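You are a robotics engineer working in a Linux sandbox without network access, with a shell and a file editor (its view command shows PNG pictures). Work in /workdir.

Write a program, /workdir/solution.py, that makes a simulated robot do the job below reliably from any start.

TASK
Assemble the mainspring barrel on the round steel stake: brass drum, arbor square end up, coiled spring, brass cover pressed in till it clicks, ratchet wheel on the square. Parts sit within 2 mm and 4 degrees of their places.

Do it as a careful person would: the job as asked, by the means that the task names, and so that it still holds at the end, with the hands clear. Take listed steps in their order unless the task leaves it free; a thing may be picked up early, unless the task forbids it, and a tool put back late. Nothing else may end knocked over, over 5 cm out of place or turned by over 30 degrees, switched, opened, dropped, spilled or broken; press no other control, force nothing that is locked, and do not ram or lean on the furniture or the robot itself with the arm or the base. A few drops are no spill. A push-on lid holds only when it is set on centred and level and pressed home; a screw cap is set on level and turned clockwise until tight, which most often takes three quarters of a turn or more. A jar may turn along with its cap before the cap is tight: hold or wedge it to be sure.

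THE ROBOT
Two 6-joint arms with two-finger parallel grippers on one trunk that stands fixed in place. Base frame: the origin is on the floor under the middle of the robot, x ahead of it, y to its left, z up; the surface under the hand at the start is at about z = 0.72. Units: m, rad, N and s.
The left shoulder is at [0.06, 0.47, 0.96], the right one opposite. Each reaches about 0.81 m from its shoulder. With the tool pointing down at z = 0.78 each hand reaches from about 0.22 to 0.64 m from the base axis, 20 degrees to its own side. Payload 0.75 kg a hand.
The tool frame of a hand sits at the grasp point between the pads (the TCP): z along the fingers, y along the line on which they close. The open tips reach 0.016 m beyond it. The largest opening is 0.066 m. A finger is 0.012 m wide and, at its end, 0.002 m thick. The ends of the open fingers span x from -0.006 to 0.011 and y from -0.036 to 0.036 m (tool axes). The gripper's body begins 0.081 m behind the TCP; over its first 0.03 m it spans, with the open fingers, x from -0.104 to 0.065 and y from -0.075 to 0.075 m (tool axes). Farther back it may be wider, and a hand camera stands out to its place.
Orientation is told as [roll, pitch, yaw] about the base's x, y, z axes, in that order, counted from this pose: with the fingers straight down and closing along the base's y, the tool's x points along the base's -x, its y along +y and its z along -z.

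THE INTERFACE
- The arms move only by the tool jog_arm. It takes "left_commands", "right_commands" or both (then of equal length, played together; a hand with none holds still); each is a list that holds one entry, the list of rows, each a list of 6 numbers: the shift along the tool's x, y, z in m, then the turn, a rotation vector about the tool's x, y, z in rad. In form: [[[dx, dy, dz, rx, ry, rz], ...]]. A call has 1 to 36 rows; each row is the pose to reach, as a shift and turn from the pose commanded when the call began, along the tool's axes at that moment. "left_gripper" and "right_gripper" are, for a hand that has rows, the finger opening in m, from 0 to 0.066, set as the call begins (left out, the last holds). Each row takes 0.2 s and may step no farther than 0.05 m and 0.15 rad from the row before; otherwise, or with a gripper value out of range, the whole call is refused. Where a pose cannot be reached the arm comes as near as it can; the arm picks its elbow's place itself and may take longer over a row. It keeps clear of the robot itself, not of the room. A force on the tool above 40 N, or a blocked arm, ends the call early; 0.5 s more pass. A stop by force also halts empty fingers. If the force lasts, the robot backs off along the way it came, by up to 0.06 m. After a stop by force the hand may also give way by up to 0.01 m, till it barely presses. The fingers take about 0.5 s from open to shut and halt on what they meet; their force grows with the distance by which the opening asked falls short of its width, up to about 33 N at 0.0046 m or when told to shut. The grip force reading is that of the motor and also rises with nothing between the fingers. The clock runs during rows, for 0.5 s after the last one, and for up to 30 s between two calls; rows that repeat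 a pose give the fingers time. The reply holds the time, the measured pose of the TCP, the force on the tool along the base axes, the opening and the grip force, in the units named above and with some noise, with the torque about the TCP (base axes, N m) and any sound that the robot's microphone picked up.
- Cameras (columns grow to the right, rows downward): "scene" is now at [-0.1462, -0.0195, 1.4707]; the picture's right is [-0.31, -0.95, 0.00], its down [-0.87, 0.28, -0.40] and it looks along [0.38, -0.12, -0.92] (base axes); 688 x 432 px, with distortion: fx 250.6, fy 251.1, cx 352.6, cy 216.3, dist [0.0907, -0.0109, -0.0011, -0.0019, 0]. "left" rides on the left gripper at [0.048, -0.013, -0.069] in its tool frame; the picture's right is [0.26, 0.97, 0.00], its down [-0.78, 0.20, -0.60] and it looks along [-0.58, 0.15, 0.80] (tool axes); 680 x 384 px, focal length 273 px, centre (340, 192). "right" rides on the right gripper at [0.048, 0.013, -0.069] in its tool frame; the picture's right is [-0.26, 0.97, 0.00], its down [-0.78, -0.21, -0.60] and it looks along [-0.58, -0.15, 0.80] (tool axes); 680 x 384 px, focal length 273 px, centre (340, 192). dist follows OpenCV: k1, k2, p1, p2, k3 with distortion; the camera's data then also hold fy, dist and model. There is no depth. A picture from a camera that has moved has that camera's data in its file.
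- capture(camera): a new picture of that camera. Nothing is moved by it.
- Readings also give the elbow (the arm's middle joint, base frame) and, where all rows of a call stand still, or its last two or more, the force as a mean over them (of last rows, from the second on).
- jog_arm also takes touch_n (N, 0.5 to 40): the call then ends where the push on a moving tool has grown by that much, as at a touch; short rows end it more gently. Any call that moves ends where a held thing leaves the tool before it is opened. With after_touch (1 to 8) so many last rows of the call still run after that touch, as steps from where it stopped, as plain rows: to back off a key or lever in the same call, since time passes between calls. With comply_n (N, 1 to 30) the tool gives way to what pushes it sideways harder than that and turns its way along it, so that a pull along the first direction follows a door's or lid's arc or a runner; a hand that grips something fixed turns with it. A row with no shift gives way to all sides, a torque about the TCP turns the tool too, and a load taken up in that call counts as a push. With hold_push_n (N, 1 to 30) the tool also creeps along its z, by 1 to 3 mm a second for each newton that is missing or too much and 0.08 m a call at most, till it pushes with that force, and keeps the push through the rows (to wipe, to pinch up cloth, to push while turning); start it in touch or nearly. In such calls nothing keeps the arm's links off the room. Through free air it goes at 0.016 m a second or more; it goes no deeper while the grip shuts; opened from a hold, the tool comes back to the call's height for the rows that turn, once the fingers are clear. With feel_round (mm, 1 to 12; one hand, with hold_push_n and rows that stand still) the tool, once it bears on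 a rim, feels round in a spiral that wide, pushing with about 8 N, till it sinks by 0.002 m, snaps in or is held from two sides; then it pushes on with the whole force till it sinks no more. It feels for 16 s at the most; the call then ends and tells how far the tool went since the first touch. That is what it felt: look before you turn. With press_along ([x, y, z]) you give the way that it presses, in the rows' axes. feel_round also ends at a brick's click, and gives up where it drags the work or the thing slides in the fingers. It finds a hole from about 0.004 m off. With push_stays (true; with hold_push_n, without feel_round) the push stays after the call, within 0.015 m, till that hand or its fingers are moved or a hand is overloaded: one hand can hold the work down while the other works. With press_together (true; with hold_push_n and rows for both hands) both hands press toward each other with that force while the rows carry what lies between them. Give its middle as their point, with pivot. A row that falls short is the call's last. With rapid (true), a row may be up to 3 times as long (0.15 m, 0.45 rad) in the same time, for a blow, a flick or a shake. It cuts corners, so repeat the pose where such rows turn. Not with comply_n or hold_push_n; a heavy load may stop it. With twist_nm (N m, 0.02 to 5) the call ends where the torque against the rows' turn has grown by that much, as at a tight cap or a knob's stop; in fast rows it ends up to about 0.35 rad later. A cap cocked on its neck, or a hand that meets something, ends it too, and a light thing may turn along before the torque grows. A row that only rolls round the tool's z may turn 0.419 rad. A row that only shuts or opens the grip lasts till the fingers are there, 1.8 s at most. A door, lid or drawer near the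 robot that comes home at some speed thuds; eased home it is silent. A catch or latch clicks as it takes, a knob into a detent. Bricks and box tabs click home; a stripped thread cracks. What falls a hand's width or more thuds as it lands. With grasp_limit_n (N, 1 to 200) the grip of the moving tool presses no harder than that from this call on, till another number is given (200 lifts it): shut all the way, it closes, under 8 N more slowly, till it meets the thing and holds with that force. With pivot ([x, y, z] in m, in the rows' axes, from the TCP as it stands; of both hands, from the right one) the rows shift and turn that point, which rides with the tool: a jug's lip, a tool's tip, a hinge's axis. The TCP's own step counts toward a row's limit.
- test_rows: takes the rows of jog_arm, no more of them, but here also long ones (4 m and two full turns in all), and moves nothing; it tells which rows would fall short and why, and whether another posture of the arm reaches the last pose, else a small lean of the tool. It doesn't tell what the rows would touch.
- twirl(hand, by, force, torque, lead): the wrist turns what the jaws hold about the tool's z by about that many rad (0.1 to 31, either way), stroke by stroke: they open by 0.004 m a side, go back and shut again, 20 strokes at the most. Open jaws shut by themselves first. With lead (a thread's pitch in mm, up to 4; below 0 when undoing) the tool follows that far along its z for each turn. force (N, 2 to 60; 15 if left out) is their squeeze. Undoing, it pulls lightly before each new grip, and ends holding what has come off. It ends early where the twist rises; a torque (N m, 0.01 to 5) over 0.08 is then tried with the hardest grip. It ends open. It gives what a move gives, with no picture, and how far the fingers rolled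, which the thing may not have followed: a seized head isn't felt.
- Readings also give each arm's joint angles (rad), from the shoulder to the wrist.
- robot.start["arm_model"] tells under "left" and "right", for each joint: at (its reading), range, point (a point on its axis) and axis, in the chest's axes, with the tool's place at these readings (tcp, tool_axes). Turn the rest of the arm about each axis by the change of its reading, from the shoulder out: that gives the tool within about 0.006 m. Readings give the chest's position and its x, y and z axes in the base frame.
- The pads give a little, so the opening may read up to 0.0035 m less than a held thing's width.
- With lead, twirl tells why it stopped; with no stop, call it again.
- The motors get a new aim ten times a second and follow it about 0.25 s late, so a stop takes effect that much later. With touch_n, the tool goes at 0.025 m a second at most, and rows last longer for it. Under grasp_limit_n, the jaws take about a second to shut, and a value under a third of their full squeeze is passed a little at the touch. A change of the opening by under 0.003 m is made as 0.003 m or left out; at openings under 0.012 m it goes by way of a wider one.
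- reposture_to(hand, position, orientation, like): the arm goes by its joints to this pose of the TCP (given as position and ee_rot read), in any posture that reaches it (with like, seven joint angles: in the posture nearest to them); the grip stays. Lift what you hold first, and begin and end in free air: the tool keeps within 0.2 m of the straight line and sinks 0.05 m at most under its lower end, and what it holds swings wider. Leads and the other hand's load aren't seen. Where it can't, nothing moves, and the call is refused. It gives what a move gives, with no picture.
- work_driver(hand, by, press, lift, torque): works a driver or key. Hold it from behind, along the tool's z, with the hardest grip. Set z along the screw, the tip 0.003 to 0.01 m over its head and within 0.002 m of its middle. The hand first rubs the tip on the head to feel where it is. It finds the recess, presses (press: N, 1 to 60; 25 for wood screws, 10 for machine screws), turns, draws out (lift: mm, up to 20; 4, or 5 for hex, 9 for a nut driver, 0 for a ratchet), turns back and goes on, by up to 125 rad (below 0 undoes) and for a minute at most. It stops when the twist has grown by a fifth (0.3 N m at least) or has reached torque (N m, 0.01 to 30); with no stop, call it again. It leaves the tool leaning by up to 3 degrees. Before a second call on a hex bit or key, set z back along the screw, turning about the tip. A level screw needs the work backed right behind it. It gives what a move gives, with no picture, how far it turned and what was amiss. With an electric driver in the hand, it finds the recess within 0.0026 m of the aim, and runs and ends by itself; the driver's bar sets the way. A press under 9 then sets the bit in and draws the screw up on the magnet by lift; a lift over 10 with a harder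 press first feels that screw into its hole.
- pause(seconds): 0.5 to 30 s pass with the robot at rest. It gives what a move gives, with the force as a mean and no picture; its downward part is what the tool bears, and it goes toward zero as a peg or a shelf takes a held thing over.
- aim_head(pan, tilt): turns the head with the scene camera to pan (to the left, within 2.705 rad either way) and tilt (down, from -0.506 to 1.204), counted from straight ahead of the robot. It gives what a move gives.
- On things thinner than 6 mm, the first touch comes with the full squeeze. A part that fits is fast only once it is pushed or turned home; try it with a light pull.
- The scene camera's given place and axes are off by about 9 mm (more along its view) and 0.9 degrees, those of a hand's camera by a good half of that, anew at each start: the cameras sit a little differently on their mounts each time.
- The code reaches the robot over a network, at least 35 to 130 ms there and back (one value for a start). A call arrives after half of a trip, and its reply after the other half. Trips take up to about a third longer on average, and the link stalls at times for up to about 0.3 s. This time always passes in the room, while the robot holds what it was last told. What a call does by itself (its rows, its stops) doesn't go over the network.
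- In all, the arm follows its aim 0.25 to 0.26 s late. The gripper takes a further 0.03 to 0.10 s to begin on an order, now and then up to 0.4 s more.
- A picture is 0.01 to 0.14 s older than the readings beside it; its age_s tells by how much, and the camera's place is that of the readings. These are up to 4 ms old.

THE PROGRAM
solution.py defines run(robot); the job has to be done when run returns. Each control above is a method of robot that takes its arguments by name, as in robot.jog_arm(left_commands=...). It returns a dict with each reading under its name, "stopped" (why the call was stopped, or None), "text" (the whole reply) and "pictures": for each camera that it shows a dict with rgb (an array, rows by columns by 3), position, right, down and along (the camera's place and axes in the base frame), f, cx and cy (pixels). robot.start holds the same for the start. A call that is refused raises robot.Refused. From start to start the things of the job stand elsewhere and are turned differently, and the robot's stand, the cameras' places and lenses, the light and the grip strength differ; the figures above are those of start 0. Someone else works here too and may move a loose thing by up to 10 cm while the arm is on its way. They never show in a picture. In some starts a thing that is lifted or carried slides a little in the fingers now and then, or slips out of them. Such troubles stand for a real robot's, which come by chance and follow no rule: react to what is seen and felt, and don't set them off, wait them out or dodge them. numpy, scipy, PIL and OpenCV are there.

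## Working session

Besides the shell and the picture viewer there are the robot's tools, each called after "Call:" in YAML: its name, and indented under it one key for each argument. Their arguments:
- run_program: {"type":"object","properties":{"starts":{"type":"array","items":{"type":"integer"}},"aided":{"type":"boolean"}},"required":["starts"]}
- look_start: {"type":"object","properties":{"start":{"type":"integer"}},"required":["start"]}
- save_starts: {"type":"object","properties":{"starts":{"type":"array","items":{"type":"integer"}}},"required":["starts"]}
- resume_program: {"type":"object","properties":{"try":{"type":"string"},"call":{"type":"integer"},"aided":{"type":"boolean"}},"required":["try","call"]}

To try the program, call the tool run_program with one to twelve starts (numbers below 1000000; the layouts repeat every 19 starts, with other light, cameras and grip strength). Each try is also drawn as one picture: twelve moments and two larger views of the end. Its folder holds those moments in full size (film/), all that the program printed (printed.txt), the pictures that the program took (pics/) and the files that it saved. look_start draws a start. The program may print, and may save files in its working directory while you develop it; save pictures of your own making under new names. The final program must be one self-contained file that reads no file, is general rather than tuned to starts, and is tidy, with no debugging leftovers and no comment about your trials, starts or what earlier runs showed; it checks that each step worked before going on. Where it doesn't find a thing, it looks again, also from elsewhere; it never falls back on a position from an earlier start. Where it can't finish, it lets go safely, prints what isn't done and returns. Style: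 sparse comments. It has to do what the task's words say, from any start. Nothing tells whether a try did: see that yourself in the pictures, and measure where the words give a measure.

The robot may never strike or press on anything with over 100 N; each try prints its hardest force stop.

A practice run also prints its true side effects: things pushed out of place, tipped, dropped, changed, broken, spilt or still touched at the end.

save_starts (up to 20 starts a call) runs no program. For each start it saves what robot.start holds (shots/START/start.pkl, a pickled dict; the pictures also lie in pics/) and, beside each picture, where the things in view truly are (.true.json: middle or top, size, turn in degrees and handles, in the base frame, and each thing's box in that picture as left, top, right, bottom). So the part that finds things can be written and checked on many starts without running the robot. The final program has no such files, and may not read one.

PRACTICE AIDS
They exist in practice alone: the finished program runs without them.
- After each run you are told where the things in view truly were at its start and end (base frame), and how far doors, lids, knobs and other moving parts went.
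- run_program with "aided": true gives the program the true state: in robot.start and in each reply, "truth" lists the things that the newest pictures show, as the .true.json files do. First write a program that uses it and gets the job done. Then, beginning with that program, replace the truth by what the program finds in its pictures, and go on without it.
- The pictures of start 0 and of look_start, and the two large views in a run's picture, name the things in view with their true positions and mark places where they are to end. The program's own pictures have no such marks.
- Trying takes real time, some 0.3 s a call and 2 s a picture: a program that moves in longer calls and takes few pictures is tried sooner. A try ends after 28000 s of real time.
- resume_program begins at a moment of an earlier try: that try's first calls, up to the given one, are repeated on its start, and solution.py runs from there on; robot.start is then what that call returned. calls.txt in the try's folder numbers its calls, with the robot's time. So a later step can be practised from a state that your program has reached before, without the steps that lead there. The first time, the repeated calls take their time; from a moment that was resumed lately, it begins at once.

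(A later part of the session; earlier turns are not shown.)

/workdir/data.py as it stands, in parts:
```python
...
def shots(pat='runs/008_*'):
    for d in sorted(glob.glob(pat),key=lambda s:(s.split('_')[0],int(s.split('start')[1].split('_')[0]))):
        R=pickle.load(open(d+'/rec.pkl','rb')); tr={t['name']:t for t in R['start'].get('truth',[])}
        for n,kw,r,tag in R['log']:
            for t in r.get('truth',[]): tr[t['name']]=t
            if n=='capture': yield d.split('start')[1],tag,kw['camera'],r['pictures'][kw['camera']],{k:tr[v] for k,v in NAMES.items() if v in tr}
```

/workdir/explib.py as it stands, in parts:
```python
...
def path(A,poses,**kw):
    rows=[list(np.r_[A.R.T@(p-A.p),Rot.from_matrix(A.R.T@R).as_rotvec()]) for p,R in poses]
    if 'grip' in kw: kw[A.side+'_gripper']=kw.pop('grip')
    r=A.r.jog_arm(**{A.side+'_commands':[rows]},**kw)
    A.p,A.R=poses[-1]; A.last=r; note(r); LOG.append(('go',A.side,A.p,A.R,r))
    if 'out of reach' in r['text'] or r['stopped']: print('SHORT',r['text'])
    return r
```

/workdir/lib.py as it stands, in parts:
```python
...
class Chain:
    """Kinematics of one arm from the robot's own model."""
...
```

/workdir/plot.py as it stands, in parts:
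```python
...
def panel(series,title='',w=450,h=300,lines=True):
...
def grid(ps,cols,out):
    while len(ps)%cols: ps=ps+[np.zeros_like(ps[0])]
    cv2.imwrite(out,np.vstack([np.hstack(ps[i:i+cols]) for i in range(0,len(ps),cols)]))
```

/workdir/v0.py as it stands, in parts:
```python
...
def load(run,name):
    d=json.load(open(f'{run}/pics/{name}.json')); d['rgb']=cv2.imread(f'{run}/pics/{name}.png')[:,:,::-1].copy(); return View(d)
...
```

```bash
cd /workdir; for f in src/*.py dev.py data.py v0.py; do echo "=== $f"; cat $f; done
```

```text
=== src/a_base.py
"""Assembles the mainspring barrel on the stake. Lengths are in mm, angles in rad."""
import cv2
import numpy as np

UP = np.array([0.0, 0.0, 1.0])
TOOL_DOWN = np.diag([-1.0, 1.0, -1.0])


class Trouble(Exception):
    """A step did not work."""


def unit(v):
    return v / np.linalg.norm(v, axis=-1, keepdims=True)


def rot(w):
    return cv2.Rodrigues(np.asarray(w, float))[0]


def rotvec(R):
    w = np.array([R[2, 1] - R[1, 2], R[0, 2] - R[2, 0], R[1, 0] - R[0, 1]]) / 2
    s, c = np.linalg.norm(w), (np.trace(R) - 1) / 2
    if s < 1e-4 and c < 0:
        return cv2.Rodrigues(np.ascontiguousarray(R))[0].ravel()
    return w * np.arctan2(s, c) / max(s, 1e-12)


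def proper(R):
    u, _, v = np.linalg.svd(R)
    return u @ v


def pose(R=None, p=(0, 0, 0)):
    T = np.eye(4)
    T[:3, :3] = np.eye(3) if R is None else R
    T[:3, 3] = p
    return T


def inv(T):
    return pose(T[:3, :3].T, -T[:3, :3].T @ T[:3, 3])


def apply(T, P):
    return np.asarray(P, float) @ T[:3, :3].T + T[:3, 3]


def lifted(z):
    return pose(p=(0, 0, z))


def spun(angle):
    return pose(rot(UP * angle))


def shifted(T, d):
    return pose(T[:3, :3], T[:3, 3] + d)


def swing(a, b):
    """The smallest turn that takes direction a to direction b."""
    w = np.cross(a, b)
    s = np.linalg.norm(w)
    return rot(w * np.arctan2(s, a @ b) / max(s, 1e-12))


def angle_between(a, b):
    return np.arctan2(np.linalg.norm(np.cross(a, b)), a @ b)


def wrap(a, period=2 * np.pi):
    return (a + period / 2) % period - period / 2


def from_rpy(e):
    return rot([0, 0, e[2]]) @ rot([0, e[1], 0]) @ rot([e[0], 0, 0]) @ TOOL_DOWN


def to_rpy(R):
    M = R @ TOOL_DOWN
    return [np.arctan2(M[2, 1], M[2, 2]), -np.arcsin(np.clip(M[2, 0], -1, 1)), np.arctan2(M[1, 0], M[0, 0])]


def leaning(yaw, lean):
    """Tool axes with the fingers leaning from straight down toward the heading yaw."""
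    return from_rpy([0, -lean, yaw])
=== src/c_kin.py
class Chain:
    """Kinematics of one arm from the robot's own model."""

    JOINTS = [0, 1, 3, 4, 5, 6]

    def __init__(self, start, side):
        model = start["arm_model"][side]
        chest = pose(proper(np.array(start["chest axes"]).T), 1000 * np.array(start["chest position"]))
        self.at = np.array(model["at"])[self.JOINTS]
        self.range = np.array(model["range"])[self.JOINTS]
        self.point = apply(chest, 1000 * np.array(model["point"])[self.JOINTS])
        self.axis = unit(np.array(model["axis"])[self.JOINTS]) @ chest[:3, :3].T
        self.tool = chest @ pose(proper(np.array(model["tool_axes"]).T), 1000 * np.array(model["tcp"]))
        self.shoulder, elbow, wrist = self.point[[1, 2, 4]]
        self.links = np.linalg.norm(elbow - self.shoulder), np.linalg.norm(wrist - elbow)
        self.wrist_in_tool = apply(inv(self.tool), wrist)

    def forward(self, q):
        """The tool's pose and its Jacobian."""
        R, t, axes, points = np.eye(3), np.zeros(3), [], []
        for a, p, d in zip(self.axis, self.point, q - self.at):
            axes.append(R @ a)
            points.append(R @ p + t)
            M = rot(a * d)
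            R, t = R @ M, R @ (p - M @ p) + t
        T = pose(R, t) @ self.tool
        axes = np.array(axes)
        return T, np.vstack([np.cross(axes, T[:3, 3] - points).T, axes.T])

    def polish(self, T, q):
        q = np.array(q, float)
        for _ in range(8):
            now, J = self.forward(q)
            e = np.r_[T[:3, 3] - now[:3, 3], 200 * rotvec(T[:3, :3] @ now[:3, :3].T)]
            if np.abs(e).max() < 1e-3:
                break
            J[3:] *= 200
            q += np.clip(np.linalg.solve(J.T @ J + 0.01 * np.eye(6), J.T @ e), -0.2, 0.2)
        return q

    def inverse(self, T):
        """Joints for a pose, elbow up and wrist bent down; None where there are none."""
        def turn(axis, a, b):
            a, b = a - axis * (a @ axis), b - axis * (b @ axis)
            return np.arctan2(np.cross(a, b) @ axis, a @ b)

        (upper, fore), ax = self.links, self.axis
        want = apply(T, self.wrist_in_tool) - self.shoulder
        span = np.linalg.norm(want)
        if not 120 < span < upper + fore - 1:
            return None
        elbow, wrist = self.point[2] - self.shoulder, self.point[4] - self.shoulder
        bend = np.arccos((span ** 2 - upper ** 2 - fore ** 2) / (2 * upper * fore))
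        now = turn(ax[2], elbow, wrist - elbow)
        d2 = np.sign(now) * bend - now
        d0 = turn(ax[0], wrist, want)
        d1 = turn(ax[1], elbow + rot(ax[2] * d2) @ (wrist - elbow), rot(-ax[0] * d0) @ want)
        M = (rot(ax[0] * d0) @ rot(ax[1] * d1) @ rot(ax[2] * d2)).T @ T[:3, :3] @ self.tool[:3, :3].T
        now = turn(ax[4], ax[3], ax[5])
        d4 = np.sign(now) * angle_between(ax[3], M @ ax[5]) - now
        d3 = turn(ax[3], rot(ax[4] * d4) @ ax[5], M @ ax[5])
        d5 = turn(ax[5], ax[4], (rot(ax[3] * d3) @ rot(ax[4] * d4)).T @ M @ ax[4])
        q = self.polish(T, wrap(self.at + [d0, d1, d2, d3, d4, d5]))
        inside = (q > self.range[:, 0] + 0.03) & (q < self.range[:, 1] - 0.03)
        return q if inside.all() else None
=== src/d_arm.py
class Arm:
    """One arm, steered by its joints. It keeps track of the pose it was last told to take."""

    def __init__(self, robot, side):
        self.robot, self.side = robot, side
        self.chain = Chain(robot.start, side)
        self.read(robot.start)
        self.aim = self.q.copy()
        self.grip = self.width

    def read(self, reply):
        self.reply = reply
        self.tool = pose(from_rpy(reply[self.side + "_ee_rot"]), 1000 * np.array(reply[self.side + "_position"]))
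        self.joints = np.array(reply[self.side + "_joint angles"])[Chain.JOINTS]
        self.q = self.chain.polish(self.tool, self.joints)
        self.width = 1000 * reply[self.side + "_gripper_width"]

    def rows(self, aims):
        back = inv(self.chain.forward(self.aim)[0])
        steps = [back @ self.chain.forward(q)[0] for q in aims]
        return [[[float(x) for x in np.r_[S[:3, 3] / 1000, rotvec(S[:3, :3])]] for S in steps]]

    def send(self, aims, grip=None, **options):
        options[self.side + "_commands"] = self.rows(aims)
        if grip is not None:
            self.grip = float(np.clip(grip, 0, 66))
            options[self.side + "_gripper"] = self.grip / 1000
        reply = self.robot.jog_arm(**options)
        self.read(reply)
        self.aim = np.array(aims[-1])
        if reply["stopped"] or "out of reach" in reply["text"]:
            print("SHORT", reply["stopped"], [l for l in reply["text"].split("\n") if "reach" in l])
            self.resync()
        return reply

    def resync(self):
        T = shifted(self.tool, 15 * UP)
        self.read(self.robot.reposture_to(hand=self.side, position=list(T[:3, 3] / 1000), orientation=to_rpy(T[:3, :3])))
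        self.aim = self.chain.polish(T, self.q)

    def between(self, a, b, step=35.0, turn=0.13):
        poses = [self.chain.forward(a + (b - a) * s)[0] for s in np.linspace(0, 1, 9)]
        far = max(np.linalg.norm(A[:3, 3] - B[:3, 3]) for A, B in zip(poses, poses[1:]))
        wide = max(np.linalg.norm(rotvec(A[:3, :3].T @ B[:3, :3])) for A, B in zip(poses, poses[1:]))
        n = int(max(1, np.ceil(8 * far / step), np.ceil(8 * wide / turn)))
        return [a + (b - a) * (i + 1) / n for i in range(n)]

    def travel(self, q, grip=None):
        aims = self.between(self.aim, q) + [q]
        for i in range(0, len(aims), 36):
            self.send(aims[i:i + 36], grip)
=== dev.py
import pickle, numpy as np
class Rec:
    """records every call"""
    def __init__(s,robot):
        s._r=robot; s.start=robot.start; s.Refused=robot.Refused; s.log=[]; s.truth={}; s.tag=None; s._note(robot.start)
    def _note(s,r):
        for t in r.get('truth',[]): s.truth[t['name']]=t
    def __getattr__(s,n):
        f=getattr(s._r,n)
        def g(**kw):
            r=f(**kw); s._note(r); s.log.append((n,kw,r,s.tag)); return r
        return g
    def save(s,extra=None):
        pickle.dump(dict(start=s.start,log=s.log,extra=extra),open('rec.pkl','wb'))
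NAMES=dict(drum='toothed barrel drum',arbor='barrel arbor',spring='coiled mainspring',cover='barrel cover',ratchet='ratchet wheel',stake='round steel stake',block='arbor block')
=== data.py
import pickle,glob,numpy as np
from dev import NAMES
def shots(pat='runs/008_*'):
    for d in sorted(glob.glob(pat),key=lambda s:(s.split('_')[0],int(s.split('start')[1].split('_')[0]))):
        R=pickle.load(open(d+'/rec.pkl','rb')); tr={t['name']:t for t in R['start'].get('truth',[])}
        for n,kw,r,tag in R['log']:
            for t in r.get('truth',[]): tr[t['name']]=t
            if n=='capture': yield d.split('start')[1],tag,kw['camera'],r['pictures'][kw['camera']],{k:tr[v] for k,v in NAMES.items() if v in tr}
=== v0.py
# first measuring tools
import numpy as np, cv2, pickle, json
from scipy.spatial.transform import Rotation as Rot
from scipy.optimize import least_squares
def rv(w): return cv2.Rodrigues(np.asarray(w,float))[0]
class View:
    def __init__(s,pic):
        s.rgb=pic['rgb']; s.im=cv2.GaussianBlur(pic['rgb'].astype(np.float32),(0,0),0.6)
        M=np.c_[pic['right'],pic['down'],pic['along']]; u,_,v=np.linalg.svd(M); s.R=u@v
        s.p=np.array(pic['position'])*1000; s.f=pic['f']; s.c=np.array([pic['cx'],pic['cy']])-0.5
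    def proj(s,P): return P[...,:2]/P[...,2:]*s.f+s.c
def load(run,name):
    d=json.load(open(f'{run}/pics/{name}.json')); d['rgb']=cv2.imread(f'{run}/pics/{name}.png')[:,:,::-1].copy(); return View(d)
def hidden(prof,P,C,eps=0.25):
    D=C-P; L=np.linalg.norm(D,axis=1); D=D/L[:,None]; out=np.zeros(len(P),bool)
    for (r0,z0),(r1,z1) in zip(prof,list(prof[1:])+[prof[0]]):
        if r0==0 and r1==0: continue
        if abs(z1-z0)<1e-6:
            s=(z0-P[:,2])/D[:,2]; r=np.hypot(*(P[:,:2]+s[:,None]*D[:,:2]).T)
            out|=(s>eps)&(s<L)&(r>min(r0,r1))&(r<max(r0,r1))
        else:
            b=(r1-r0)/(z1-z0); a=r0+b*(P[:,2]-z0)
            A=D[:,0]**2+D[:,1]**2-(b*D[:,2])**2; B=(P[:,:2]*D[:,:2]).sum(1)-a*b*D[:,2]; Cc=(P[:,:2]**2).sum(1)-a*a
            q=B*B-A*Cc; ok=q>0; q=np.sqrt(np.abs(q))
            for sg in (-1,1):
                s=(-B+sg*q)/A; z=P[:,2]+s*D[:,2]
                out|=ok&(s>eps)&(s<L)&(z>min(z0,z1))&(z<max(z0,z1))
    return out
def search(v,uv,n,rng):
    s=np.arange(-rng-1,rng+1.01,0.5); t=np.c_[-n[:,1],n[:,0]]
    pr=0
    for k in (-1,0,1):
        q=(uv+k*t)[:,None,:]+s[None,:,None]*n[:,None,:]
        pr=pr+cv2.remap(v.im,q[...,0].astype(np.float32),q[...,1].astype(np.float32),cv2.INTER_CUBIC,borderMode=cv2.BORDER_REPLICATE)/3
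    g=np.linalg.norm(pr[:,2:]-pr[:,:-2],axis=2); s=s[1:-1]
    a,b,c=g[:,:-2],g[:,1:-1],g[:,2:]; s=s[1:-1]
    pk=(b>=a)&(b>c)&(b>4)
    pos=s+0.25*(a-c)/np.minimum(a-2*b+c,-1e-6)
    sc=np.where(pk,np.sqrt(np.minimum(b,60))*np.exp(-(np.where(pk,pos,0)/rng)**2),0)
    k=sc.argmax(1); i=np.arange(len(k))
    return np.where(pk[i,k],pos[i,k],0),np.where(pk[i,k],b[i,k],0)
def circ(r,z,a): return np.c_[r*np.cos(a),r*np.sin(a),np.full(len(a),z)],np.c_[-np.sin(a),np.cos(a),0*a]
```

```bash
cd /workdir; cat solution.py; echo ======; cat meas.py; echo =====; cat plot.py mont.py zoom.py; ls runs runs/008_start1 runs/008_start1/pics | head -80
```

```text
import sys; sys.path.insert(0,'/workdir')
from lib import *
from dev import *
def run(robot):
    robot=Rec(robot); rng=np.random.default_rng(int(robot.start['left_position'][0]*1e4))
    arms={s:Arm(robot,s) for s in ('left','right')}; lag=[]
    def go(a,T):
        q=a.chain.inverse(T)
        if q is None: print('no ik',a.side,T[:3,3]); return False
        q0=a.q.copy(); a.travel(q); lag.append((a.side,q0,a.aim.copy(),a.q.copy())); return True
    def park(a):
        sg=1 if a.side=='left' else -1
        go(a,pose(leaning(0,0),[400,sg*520,1020]))
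    for a in arms.values(): a.resync(); park(a)
    robot.aim_head(pan=0.0,tilt=0.95); robot.tag='scene'; robot.capture(camera='scene')
    for a in arms.values():
        sg=1 if a.side=='left' else -1
        for lean,x in ((-0.35,340),(-0.05,400)):
            go(a,pose(leaning(0,lean),[x,sg*170,1040])); robot.tag='survey'; robot.capture(camera=a.side)
        park(a)
    for side,a in arms.items():
        for n in ('drum','arbor','spring','cover','ratchet','stake'):
            t=robot.truth.get(NAMES[n])
            if t is None: print('unseen',n); continue
            c=1000*np.array(t['centre']); top=1000*t['foot_top_z'][1]
            if (c[1]>-20)!=(side=='left'): continue
            d=c[:2]-a.chain.shoulder[:2]; r=np.linalg.norm(d); az=np.arctan2(d[1],d[0])
            for k in range(60):
                lean=rng.uniform(0,0.5); yaw=az+rng.uniform(-1.2,1.2)*(k<40)
                qs=[a.chain.inverse(pose(leaning(yaw,lean),[c[0],c[1],z])) for z in (top+35,880)]
                if all(q is not None and q[4]>0.35 and q[2]>0.7 for q in qs): break
            else: print('no pose',n); continue
            R=leaning(yaw,lean)
            go(a,pose(R,[c[0],c[1],880]))
            for h in (80,38):
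                if n=='arbor': h-=15
                go(a,pose(R,[c[0],c[1],top+h])); robot.tag=(n,h,lean); robot.capture(camera=side)
            go(a,pose(R,[c[0],c[1],890]))
        park(a)
    robot.save(lag)
======
from v0 import *
import sys
def rev(prof,use,walls):
    def f(d,C):
        pr=prof(d); P=[];T=[];K=[]
        for k in use:
            r,z=pr[k]; n=max(24,int(prof(D0)[k][0]*5)); p,t=circ(r,z,np.arange(n)*2*np.pi/n); P.append(p);T.append(t);K+=[k]*n
        for k in walls:
            r,z0=pr[k]; z1=pr[k+1][1]; h=np.hypot(C[0],C[1])
            for sg in (-1,1):
                a=np.arctan2(C[1],C[0])+sg*np.arccos(min(1,r/h)); n=max(3,int(abs(prof(D0)[k][1]-prof(D0)[k+1][1])))
                z=np.linspace(z0,z1,n+2)[1:-1]
                P.append(np.c_[0*z+(r+0.01)*np.cos(a),0*z+(r+0.01)*np.sin(a),z]); T.append(np.tile([0,0,1.],(n,1))); K+=[100+k]*n
        return np.vstack(P),np.vstack(T),np.array(K),pr
    return f
def measure(views,poses,model,d0,free,tag):
    global D0; D0=d0
    d=dict(d0)
    def pts(v,R,t,d):
        P,T,K,pr=model(d,-R.T@t); return P,T,K,pr
    for it,rng in enumerate([3,3,2,2,2,2,1.5,1.5,1.5,1.2,1.2]):
        obs=[]
        for v,(R,t) in zip(views,poses):
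            P,T,K,pr=pts(v,R,t,d); Pc=P@R.T+t; uv=v.proj(Pc); tt=v.proj(Pc+0.1*T@R.T)-uv; tt/=np.linalg.norm(tt,axis=1)[:,None]; n=np.c_[-tt[:,1],tt[:,0]]
            ok=~hidden(pr,P,-R.T@t)&(uv[:,1]>3)&(uv[:,1]<380)
            o,g=search(v,uv,n,rng); w=ok*np.minimum(1,g/25)
            obs.append((uv+o[:,None]*n,n,w,K,ok))
        fr=free if it>=2 else []
        def res(x):
            dd=dict(d); 
            for k,a in zip(fr,x): dd[k]=d[k]+a
            out=[np.array([(dd[k]-d0[k])*0.3 for k in fr])]
            for i,(v,(R,t),(q,n,w,K,ok)) in enumerate(zip(views,poses,obs)):
                y=x[len(fr)+5*i:][:5]; R2=R@rv([y[0]/30,y[1]/30,0]); t2=t+y[2:]
                P=pts(v,R2,t2,dd)[0]; out.append(((v.proj(P@R2.T+t2)-q)*n).sum(1)*w)
            return np.concatenate(out)
        r=least_squares(res,np.zeros(len(fr)+5*len(views)),loss='cauchy',f_scale=max(0.25,rng/5),max_nfev=8); x=r.x
        for k,a in zip(fr,x): d[k]+=a
        poses=[(R@rv([y[0]/30,y[1]/30,0]),t+y[2:]) for (R,t),y in zip(poses,x[len(fr):].reshape(-1,5))]
    print(tag,{k:round(float(a),2) for k,a in d.items()},'med res',np.median(np.abs(r.fun[r.fun!=0])).round(3))
    ims=[]
    for v,(R,t),(q,n,w,K,ok) in zip(views,poses,obs):
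        uv=v.proj(pts(v,R,t,d)[0]@R.T+t); c=(uv.min(0)+uv.max(0))/2; h=np.ptp(uv,axis=0).max()/2+5; sc=225/h
        m=cv2.warpAffine(v.rgb[:,:,::-1],np.array([[sc,0,225-sc*c[0]],[0,sc,225-sc*c[1]]]),(450,450),flags=cv2.INTER_CUBIC)
        for p in ((uv[ok]-c)*sc+225): cv2.circle(m,(int(p[0]*16),int(p[1]*16)),12,(0,255,0),-1,cv2.LINE_AA,4)
        ims.append(m)
        nb=v.R@R[:,2]; print('   axis deg',np.degrees(nb[:2]).round(2),'base',(v.p+v.R@t).round(1),'dist',np.linalg.norm(t).round(1))
    cv2.imwrite(f'tmp/{tag}.png',np.hstack(ims[:3]))
    return poses,d
def start(v,px,z,ref):
    ray=v.R@np.r_[(np.array(px)-v.c)/v.f,1]; P=v.p+ray*(720+z-v.p[2])/ray[2]; P[2]=720
    R=v.R.T; t=R@(P-v.p)
    return R,t
def coarse(v,R,t,model,d):
    global D0; D0=d
    gx=cv2.Sobel(v.im,cv2.CV_32F,1,0)/8; gy=cv2.Sobel(v.im,cv2.CV_32F,0,1)/8
    best=(-1,)
    P,T,K,pr=model(d,-R.T@t); ok=~hidden(pr,P,-R.T@t); P=P[ok];T=T[ok]; top=np.array([0,0,max(z for r,z in pr)])
    sh=np.mgrid[-4:5,-4:5].reshape(2,-1).T
    for a in np.radians(np.arange(-8,9,2)):
      for b in np.radians(np.arange(-8,9,2)):
        for s in np.arange(0.88,1.13,0.015):
            R2=R@rv([a,b,0]); t2=(t+R@top)*s-R2@top
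            Pc=P@R2.T+t2; uv=v.proj(Pc); tt=v.proj(Pc+0.1*T@R2.T)-uv; tt/=np.linalg.norm(tt,axis=1)[:,None]
            q=np.clip(np.round(uv[None,::2]+sh[:,None]).astype(int),0,[679,383]); tt=tt[::2]
            g=np.linalg.norm(gx[q[...,1],q[...,0]]*-tt[:,1,None]+gy[q[...,1],q[...,0]]*tt[:,0,None],axis=2)
            sc=(g/(g+8)).mean(1); k=sc.argmax()
            if sc[k]>best[0]: best=(sc[k],R2,t2+np.r_[sh[k]*(t2+R2@top)[2]/v.f,0])
    return best[1:]
if __name__=='__main__':
    r4='runs/004_start0'; r3='runs/003_start0'; r2='runs/002_start0'
    def job(tag,items,prof,use,walls,d,free,z):
        vs=[load(r,n) for r,n,p in items]; m=rev(prof,use,walls)
        ps=[coarse(v,*start(v,p,z,0),m,d) for v,(r,n,p) in zip(vs,items)]
        return measure(vs,ps,m,d,free,tag)
    w=sys.argv[1:]
    if 'stake' in w: job('stake',[(r4,'043_left',(335,146)),(r4,'047_left',(321,153)),(r4,'052_left',(327,142)),(r2,'023_left',(332,132))],
        lambda d:[(0,0),(40,0),(40,30-d['c']),(40-d['c'],30),(d['r']+d['c2'],30),(d['r'],30-d['c3']),(d['r'],d['zf']),(d['h'],d['zf']),(d['h'],5),(0,5)],[1,2,3,4,5,6,7],[1],dict(c=1.5,r=30.6,c2=1.2,c3=1.2,zf=26,h=4.5),['c','r','c2','c3','zf','h'],27)
    if 'drum' in w: job('drum',[(r3,'009_left',(328,122)),(r3,'012_left',(318,176)),(r3,'014_left',(313,73))],
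        lambda d:[(d['h'],0),(28,0),(28,d['zf']),(d['R'],d['zf']),(d['R'],23-d['c']),(d['R']-d['c'],23),(d['r1']+d['c1'],23),(d['r1'],23-d['c1']),(d['r1'],d['zl']),(d['r2'],d['zl']),(d['r2'],d['zb']),(d['h']+d['ch'],d['zb']),(d['h'],d['zb']-d['ch'])],[0,3,4,5,6,7,8,9,10,11,12],[3],dict(h=4.3,zf=4,R=26.5,c=.6,r1=23.7,c1=.5,zl=20,r2=22,zb=3,ch=.7),['h','zf','R','c','r1','c1','zl','r2','zb','ch'],23)
    if 'cover' in w: job('cover',[(r4,'081_right',(313,156)),(r4,'084_right',(322,191)),(r4,'086_right',(326,142)),(r2,'037_right',(314,140))],
        lambda d:[(d['h'],0),(23.5,0),(23.5,d['t']),(d['R']+d['f'],d['t']),(d['R'],d['t']+d['f']),(d['R'],d['H']-d['c']),(d['R']-d['c'],d['H']),(d['h'],d['H'])],[1,2,3,4,5,6,7],[4],dict(h=4.3,t=3,R=8,f=1,c=.6,H=11),['h','t','R','f','c','H'],11)
    if 'spring' in w: job('spring',[(r4,'033_left',(331,145)),(r4,'036_left',(316,189)),(r4,'038_left',(305,178)),(r2,'017_left',(334,132))],
        lambda d:[(d['h'],0),(d['R'],0),(d['R'],15),(d['h'],15)],[0,1,2,3],[1],dict(h=8.7,R=20.3),['h','R'],15)
=====
import cv2, numpy as np
COL=[(200,0,0),(0,0,220),(0,140,0),(0,150,200),(180,0,180),(120,120,0),(0,0,0)]
def panel(series,title='',w=450,h=300,lines=True):
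    m=np.full((h,w,3),255,np.uint8)
    X=np.concatenate([np.asarray(s[0],float) for s in series]); Y=np.concatenate([np.asarray(s[1],float) for s in series])
    x0,x1,y0,y1=X.min(),X.max()+1e-9,Y.min(),Y.max()+1e-9
    f=lambda x,y:(int(45+(x-x0)/(x1-x0)*(w-55)),int(h-22-(y-y0)/(y1-y0)*(h-42)))
    for y in np.linspace(y0,y1,5): cv2.line(m,f(x0,y),f(x1,y),(225,225,225)); cv2.putText(m,f'{y:.3g}',(0,f(x0,y)[1]+4),0,0.35,0)
    for x in np.linspace(x0,x1,5): cv2.line(m,f(x,y0),f(x,y1),(225,225,225)); cv2.putText(m,f'{x:.3g}',(f(x,y0)[0]-14,h-6),0,0.35,0)
    for (x,y),c in zip(series,COL*5):
        p=[f(a,b) for a,b in zip(x,y)]
        for a in p: cv2.circle(m,a,2,c,-1)
        if lines:
            for a,b in zip(p,p[1:]): cv2.line(m,a,b,c,1,cv2.LINE_AA)
    cv2.putText(m,title,(50,13),0,0.45,0); return m
def grid(ps,cols,out):
    while len(ps)%cols: ps=ps+[np.zeros_like(ps[0])]
    cv2.imwrite(out,np.vstack([np.hstack(ps[i:i+cols]) for i in range(0,len(ps),cols)]))
import sys, cv2, numpy as np
# mont.py out cols scale [crop x0,y0,x1,y1] files...
out,cols,sc=sys.argv[1],int(sys.argv[2]),float(sys.argv[3]); fs=sys.argv[4:]
crop=None
if ',' in fs[0]: crop=list(map(int,fs[0].split(','))); fs=fs[1:]
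ims=[]
for f in fs:
    m=cv2.imread(f)
    if crop: m=m[crop[1]:crop[3],crop[0]:crop[2]]
    m=cv2.resize(m,None,fx=sc,fy=sc,interpolation=cv2.INTER_CUBIC if sc>1 else cv2.INTER_AREA)
    cv2.putText(m,f.split('/')[-1][:-4],(3,14),0,0.5,(0,255,0),1)
    ims.append(m)
h=max(m.shape[0] for m in ims); w=max(m.shape[1] for m in ims)
ims=[cv2.copyMakeBorder(m,0,h-m.shape[0],0,w-m.shape[1],0) for m in ims]
while len(ims)%cols: ims.append(np.zeros_like(ims[0]))
cv2.imwrite(out,np.vstack([np.hstack(ims[i:i+cols]) for i in range(0,len(ims),cols)]))
import cv2, numpy as np
def zoom(f,x0,y0,x1,y1,sc,gam=1.0,step=10):
    m=cv2.imread(f) if isinstance(f,str) else f
    m=(255*(m/255.)**gam).astype(np.uint8)
    m=cv2.resize(m[y0:y1,x0:x1],None,fx=sc,fy=sc,interpolation=cv2.INTER_CUBIC)
    for x in range(-(-x0//step)*step,x1,step):
        X=int((x-x0+0.5)*sc); cv2.line(m,(X,0),(X,6),(0,255,0)); 
        if x%(2*step)==0: cv2.putText(m,str(x),(X-12,18),0,0.4,(0,255,0))
    for y in range(-(-y0//step)*step,y1,step):
        Y=int((y-y0+0.5)*sc); cv2.line(m,(0,Y),(6,Y),(0,255,0)); cv2.putText(m,str(y),(8,Y+4),0,0.4,(0,255,0))
    return m
runs:
002_start0
003_start0
004_start0
005_start0
005_start5
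006_start0
007_start0
008_start1
008_start10
008_start11
008_start15
008_start17
008_start2
008_start22
008_start24
008_start28
008_start4
008_start6
008_start7

runs/008_start1:
calls.txt
film
film.png
pics
printed.txt
rec.pkl
solution.py

runs/008_start1/pics:
000_left.json
000_left.png
000_right.json
000_right.png
000_scene.json
000_scene.png
007_scene.json
007_scene.png
009_left.json
009_left.png
011_left.json
011_left.png
015_right.json
015_right.png
017_right.json
017_right.png
022_left.json
022_left.png
025_left.json
025_left.png
029_left.json
029_left.png
032_left.json
032_left.png
037_left.json
037_left.png
039_left.json
039_left.png
045_right.json
045_right.png
048_right.json
048_right.png
053_right.json
053_right.png
055_right.json
055_right.png
060_right.json
060_right.png
062_right.json
062_right.png
```

View /workdir/start0/pics/000_scene.png

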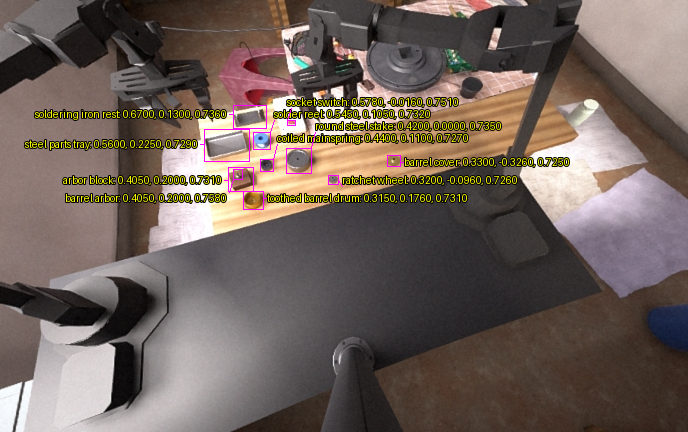

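```bash
cd /workdir; p=runs/008_start1/pics; python3 mont.py tmp/m.png 2 1 $p/009_left.png $p/017_right.png $p/025_left.png $p/032_left.png $p/039_left.png $p/048_right.png $p/055_right.png $p/062_right.png
```

```text
(no output)
```

View /workdir/tmp/m.png

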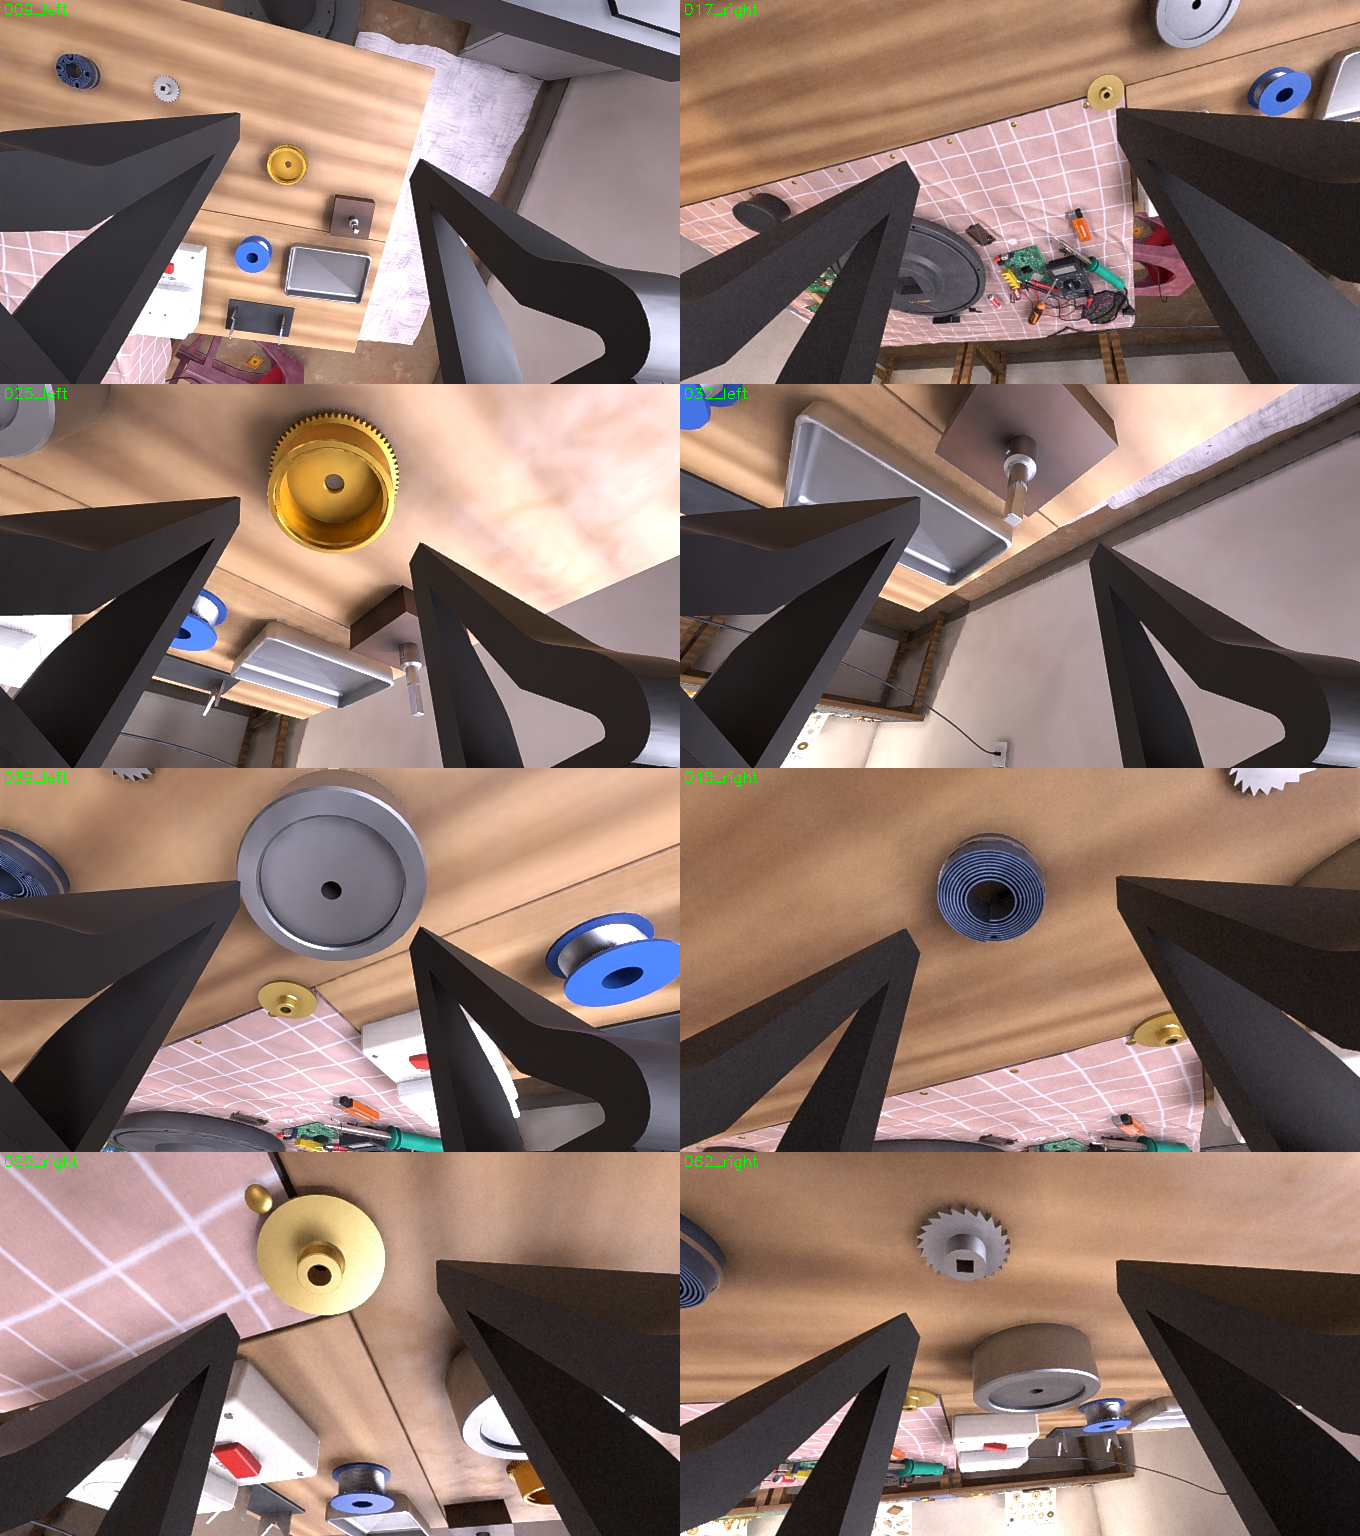

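```bash
cd /workdir; cat > tmp/a.py <<'E'
import sys; sys.path.insert(0,'/workdir')
from lib import *
import pickle,glob
from plot import *
np.set_printoptions(precision=3,suppress=True,linewidth=160)
R=pickle.load(open('runs/008_start1/rec.pkl','rb'))
for s in ('left','right'):
    c=Chain(R['start'],s); print(s,c.range.T)
print(R['log'][5][2]['text'])
ser=[[] for _ in range(6)]
for d in sorted(glob.glob('runs/008_*'))[:7]:
    R=pickle.load(open(d+'/rec.pkl','rb'))
    L=[l for l in R['extra'] if l[0]=='left']
    for j in range(6):
        x=[np.arcsinh((l[2][j]-l[1][j])*50) for l in L]; y=[1000*(l[3][j]-l[2][j]) for l in L]
        ser[j].append((x,y))
grid([panel(ser[j],f'j{j} lag vs asinh(50 dq)',lines=False) for j in range(6)],3,'tmp/p.png')
E
python3 tmp/a.py
python3 - <<'E'
import sys; sys.path.insert(0,'/workdir')
from data import *
import cv2
ims={'arbor':[],'ratchet':[]}
for st,tag,cam,p,tr in shots():
    if isinstance(tag,tuple) and tag[1]==38 and tag[0] in ims:
        c=np.array(tr[tag[0]]['centre']); d=c-np.array(p['position']); M=np.array([p['right'],p['down'],p['along']])@d
        u,v=M[:2]/M[2]*p['f']+[340,192]
        u=int(np.clip(u,75,605)); v=int(np.clip(v,75,300))
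        ims[tag[0]].append(cv2.resize(p['rgb'][v-75:v+75,u-75:u+75,::-1],None,fx=3,fy=3,interpolation=cv2.INTER_CUBIC))
print(len(ims['arbor']),len(ims['ratchet']))
cv2.imwrite('/workdir/tmp/m.png',np.vstack([np.hstack(ims['arbor'][i:i+3]) for i in (0,3)]+[np.hstack(ims['ratchet'][:3])]))
E
```

```text
left [[-3.054 -1.815  0.035 -3.054 -1.833 -3.054]
 [ 3.054  1.222  3.107  3.054  2.199  3.054]]
right [[-3.054 -1.815  0.035 -3.054 -1.833 -3.054]
 [ 3.054  1.222  3.107  3.054  2.199  3.054]]
taken
0 12Traceback (most recent call last):
  File "<stdin>", line 12, in <module>
    return _nx.concatenate(arrs, 1, dtype=dtype, casting=casting)
           ~~~~~~~~~~~~~~~^^^^^^^^^^^^^^^^^^^^^^^^^^^^^^^^^^^^^^^
ValueError: need at least one array to concatenate
```

View /workdir/tmp/p.png

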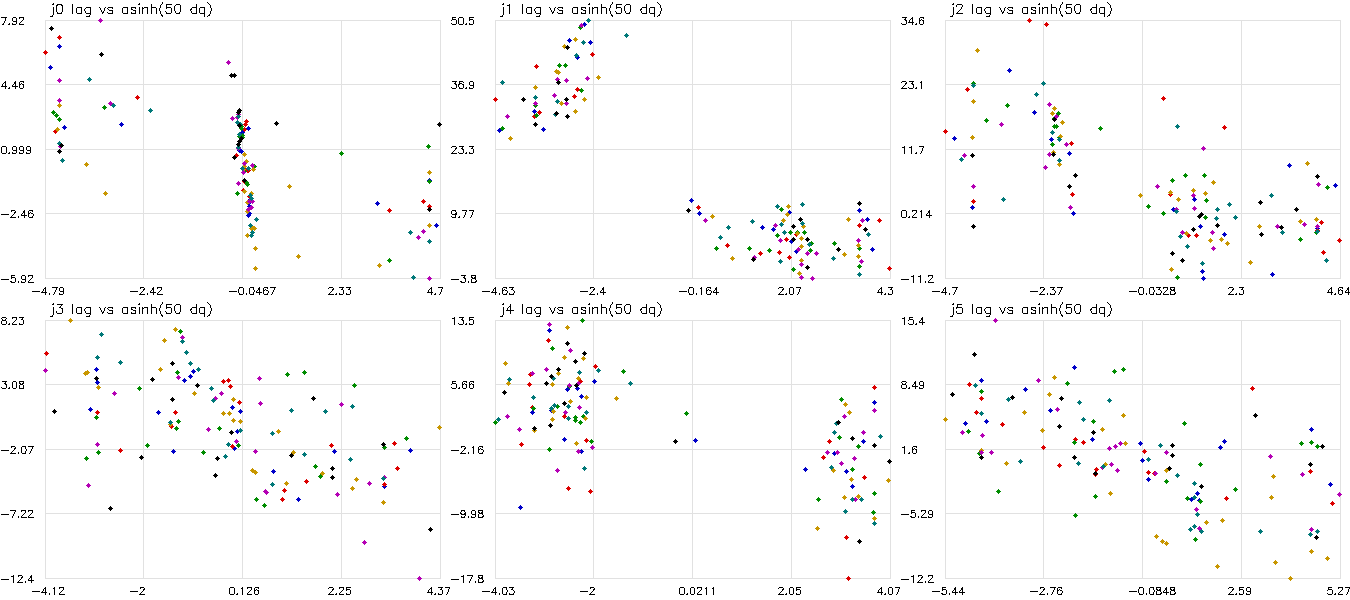

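View /workdir/tmp/m.png

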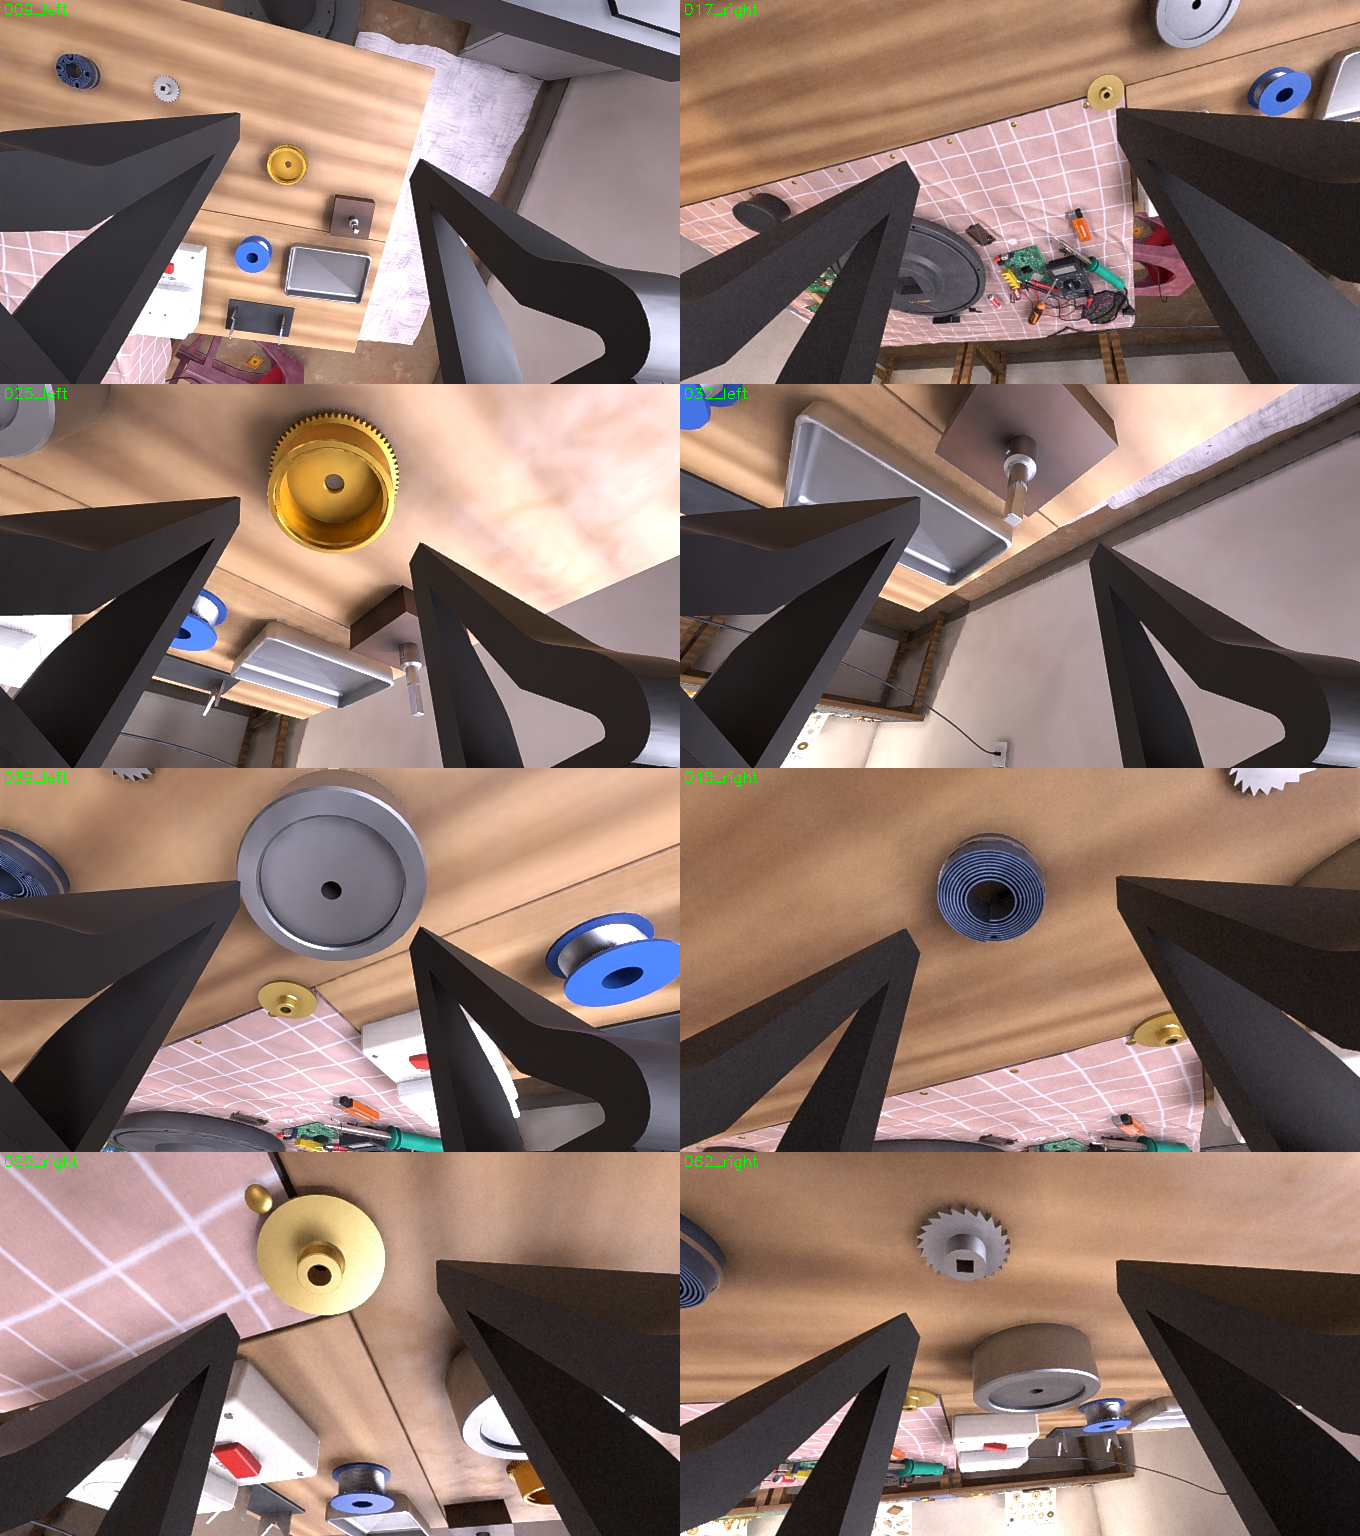

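```bash
cd /workdir; python3 - <<'E'
import sys; sys.path.insert(0,'/workdir')
from data import *
import cv2
ims={'arbor':[],'ratchet':[]}
for st,tag,cam,p,tr in shots():
    if isinstance(tag,tuple) and tag[1]<=38 and tag[0] in ims:
        c=np.array(tr[tag[0]]['centre']); d=c-np.array(p['position']); M=np.array([p['right'],p['down'],p['along']])@d
        u,v=M[:2]/M[2]*p['f']+[340,192]
        if tag[0]=='arbor': v+=20
        u=int(np.clip(u,75,605)); v=int(np.clip(v,75,300))
        ims[tag[0]].append(cv2.resize(p['rgb'][v-75:v+75,u-75:u+75,::-1],None,fx=3,fy=3,interpolation=cv2.INTER_CUBIC))
cv2.imwrite('/workdir/tmp/m.png',np.vstack([np.hstack(ims['arbor'][i:i+3]) for i in (1,4)]+[np.hstack(ims['ratchet'][:3])]))
E
```

```text
(no output)
```

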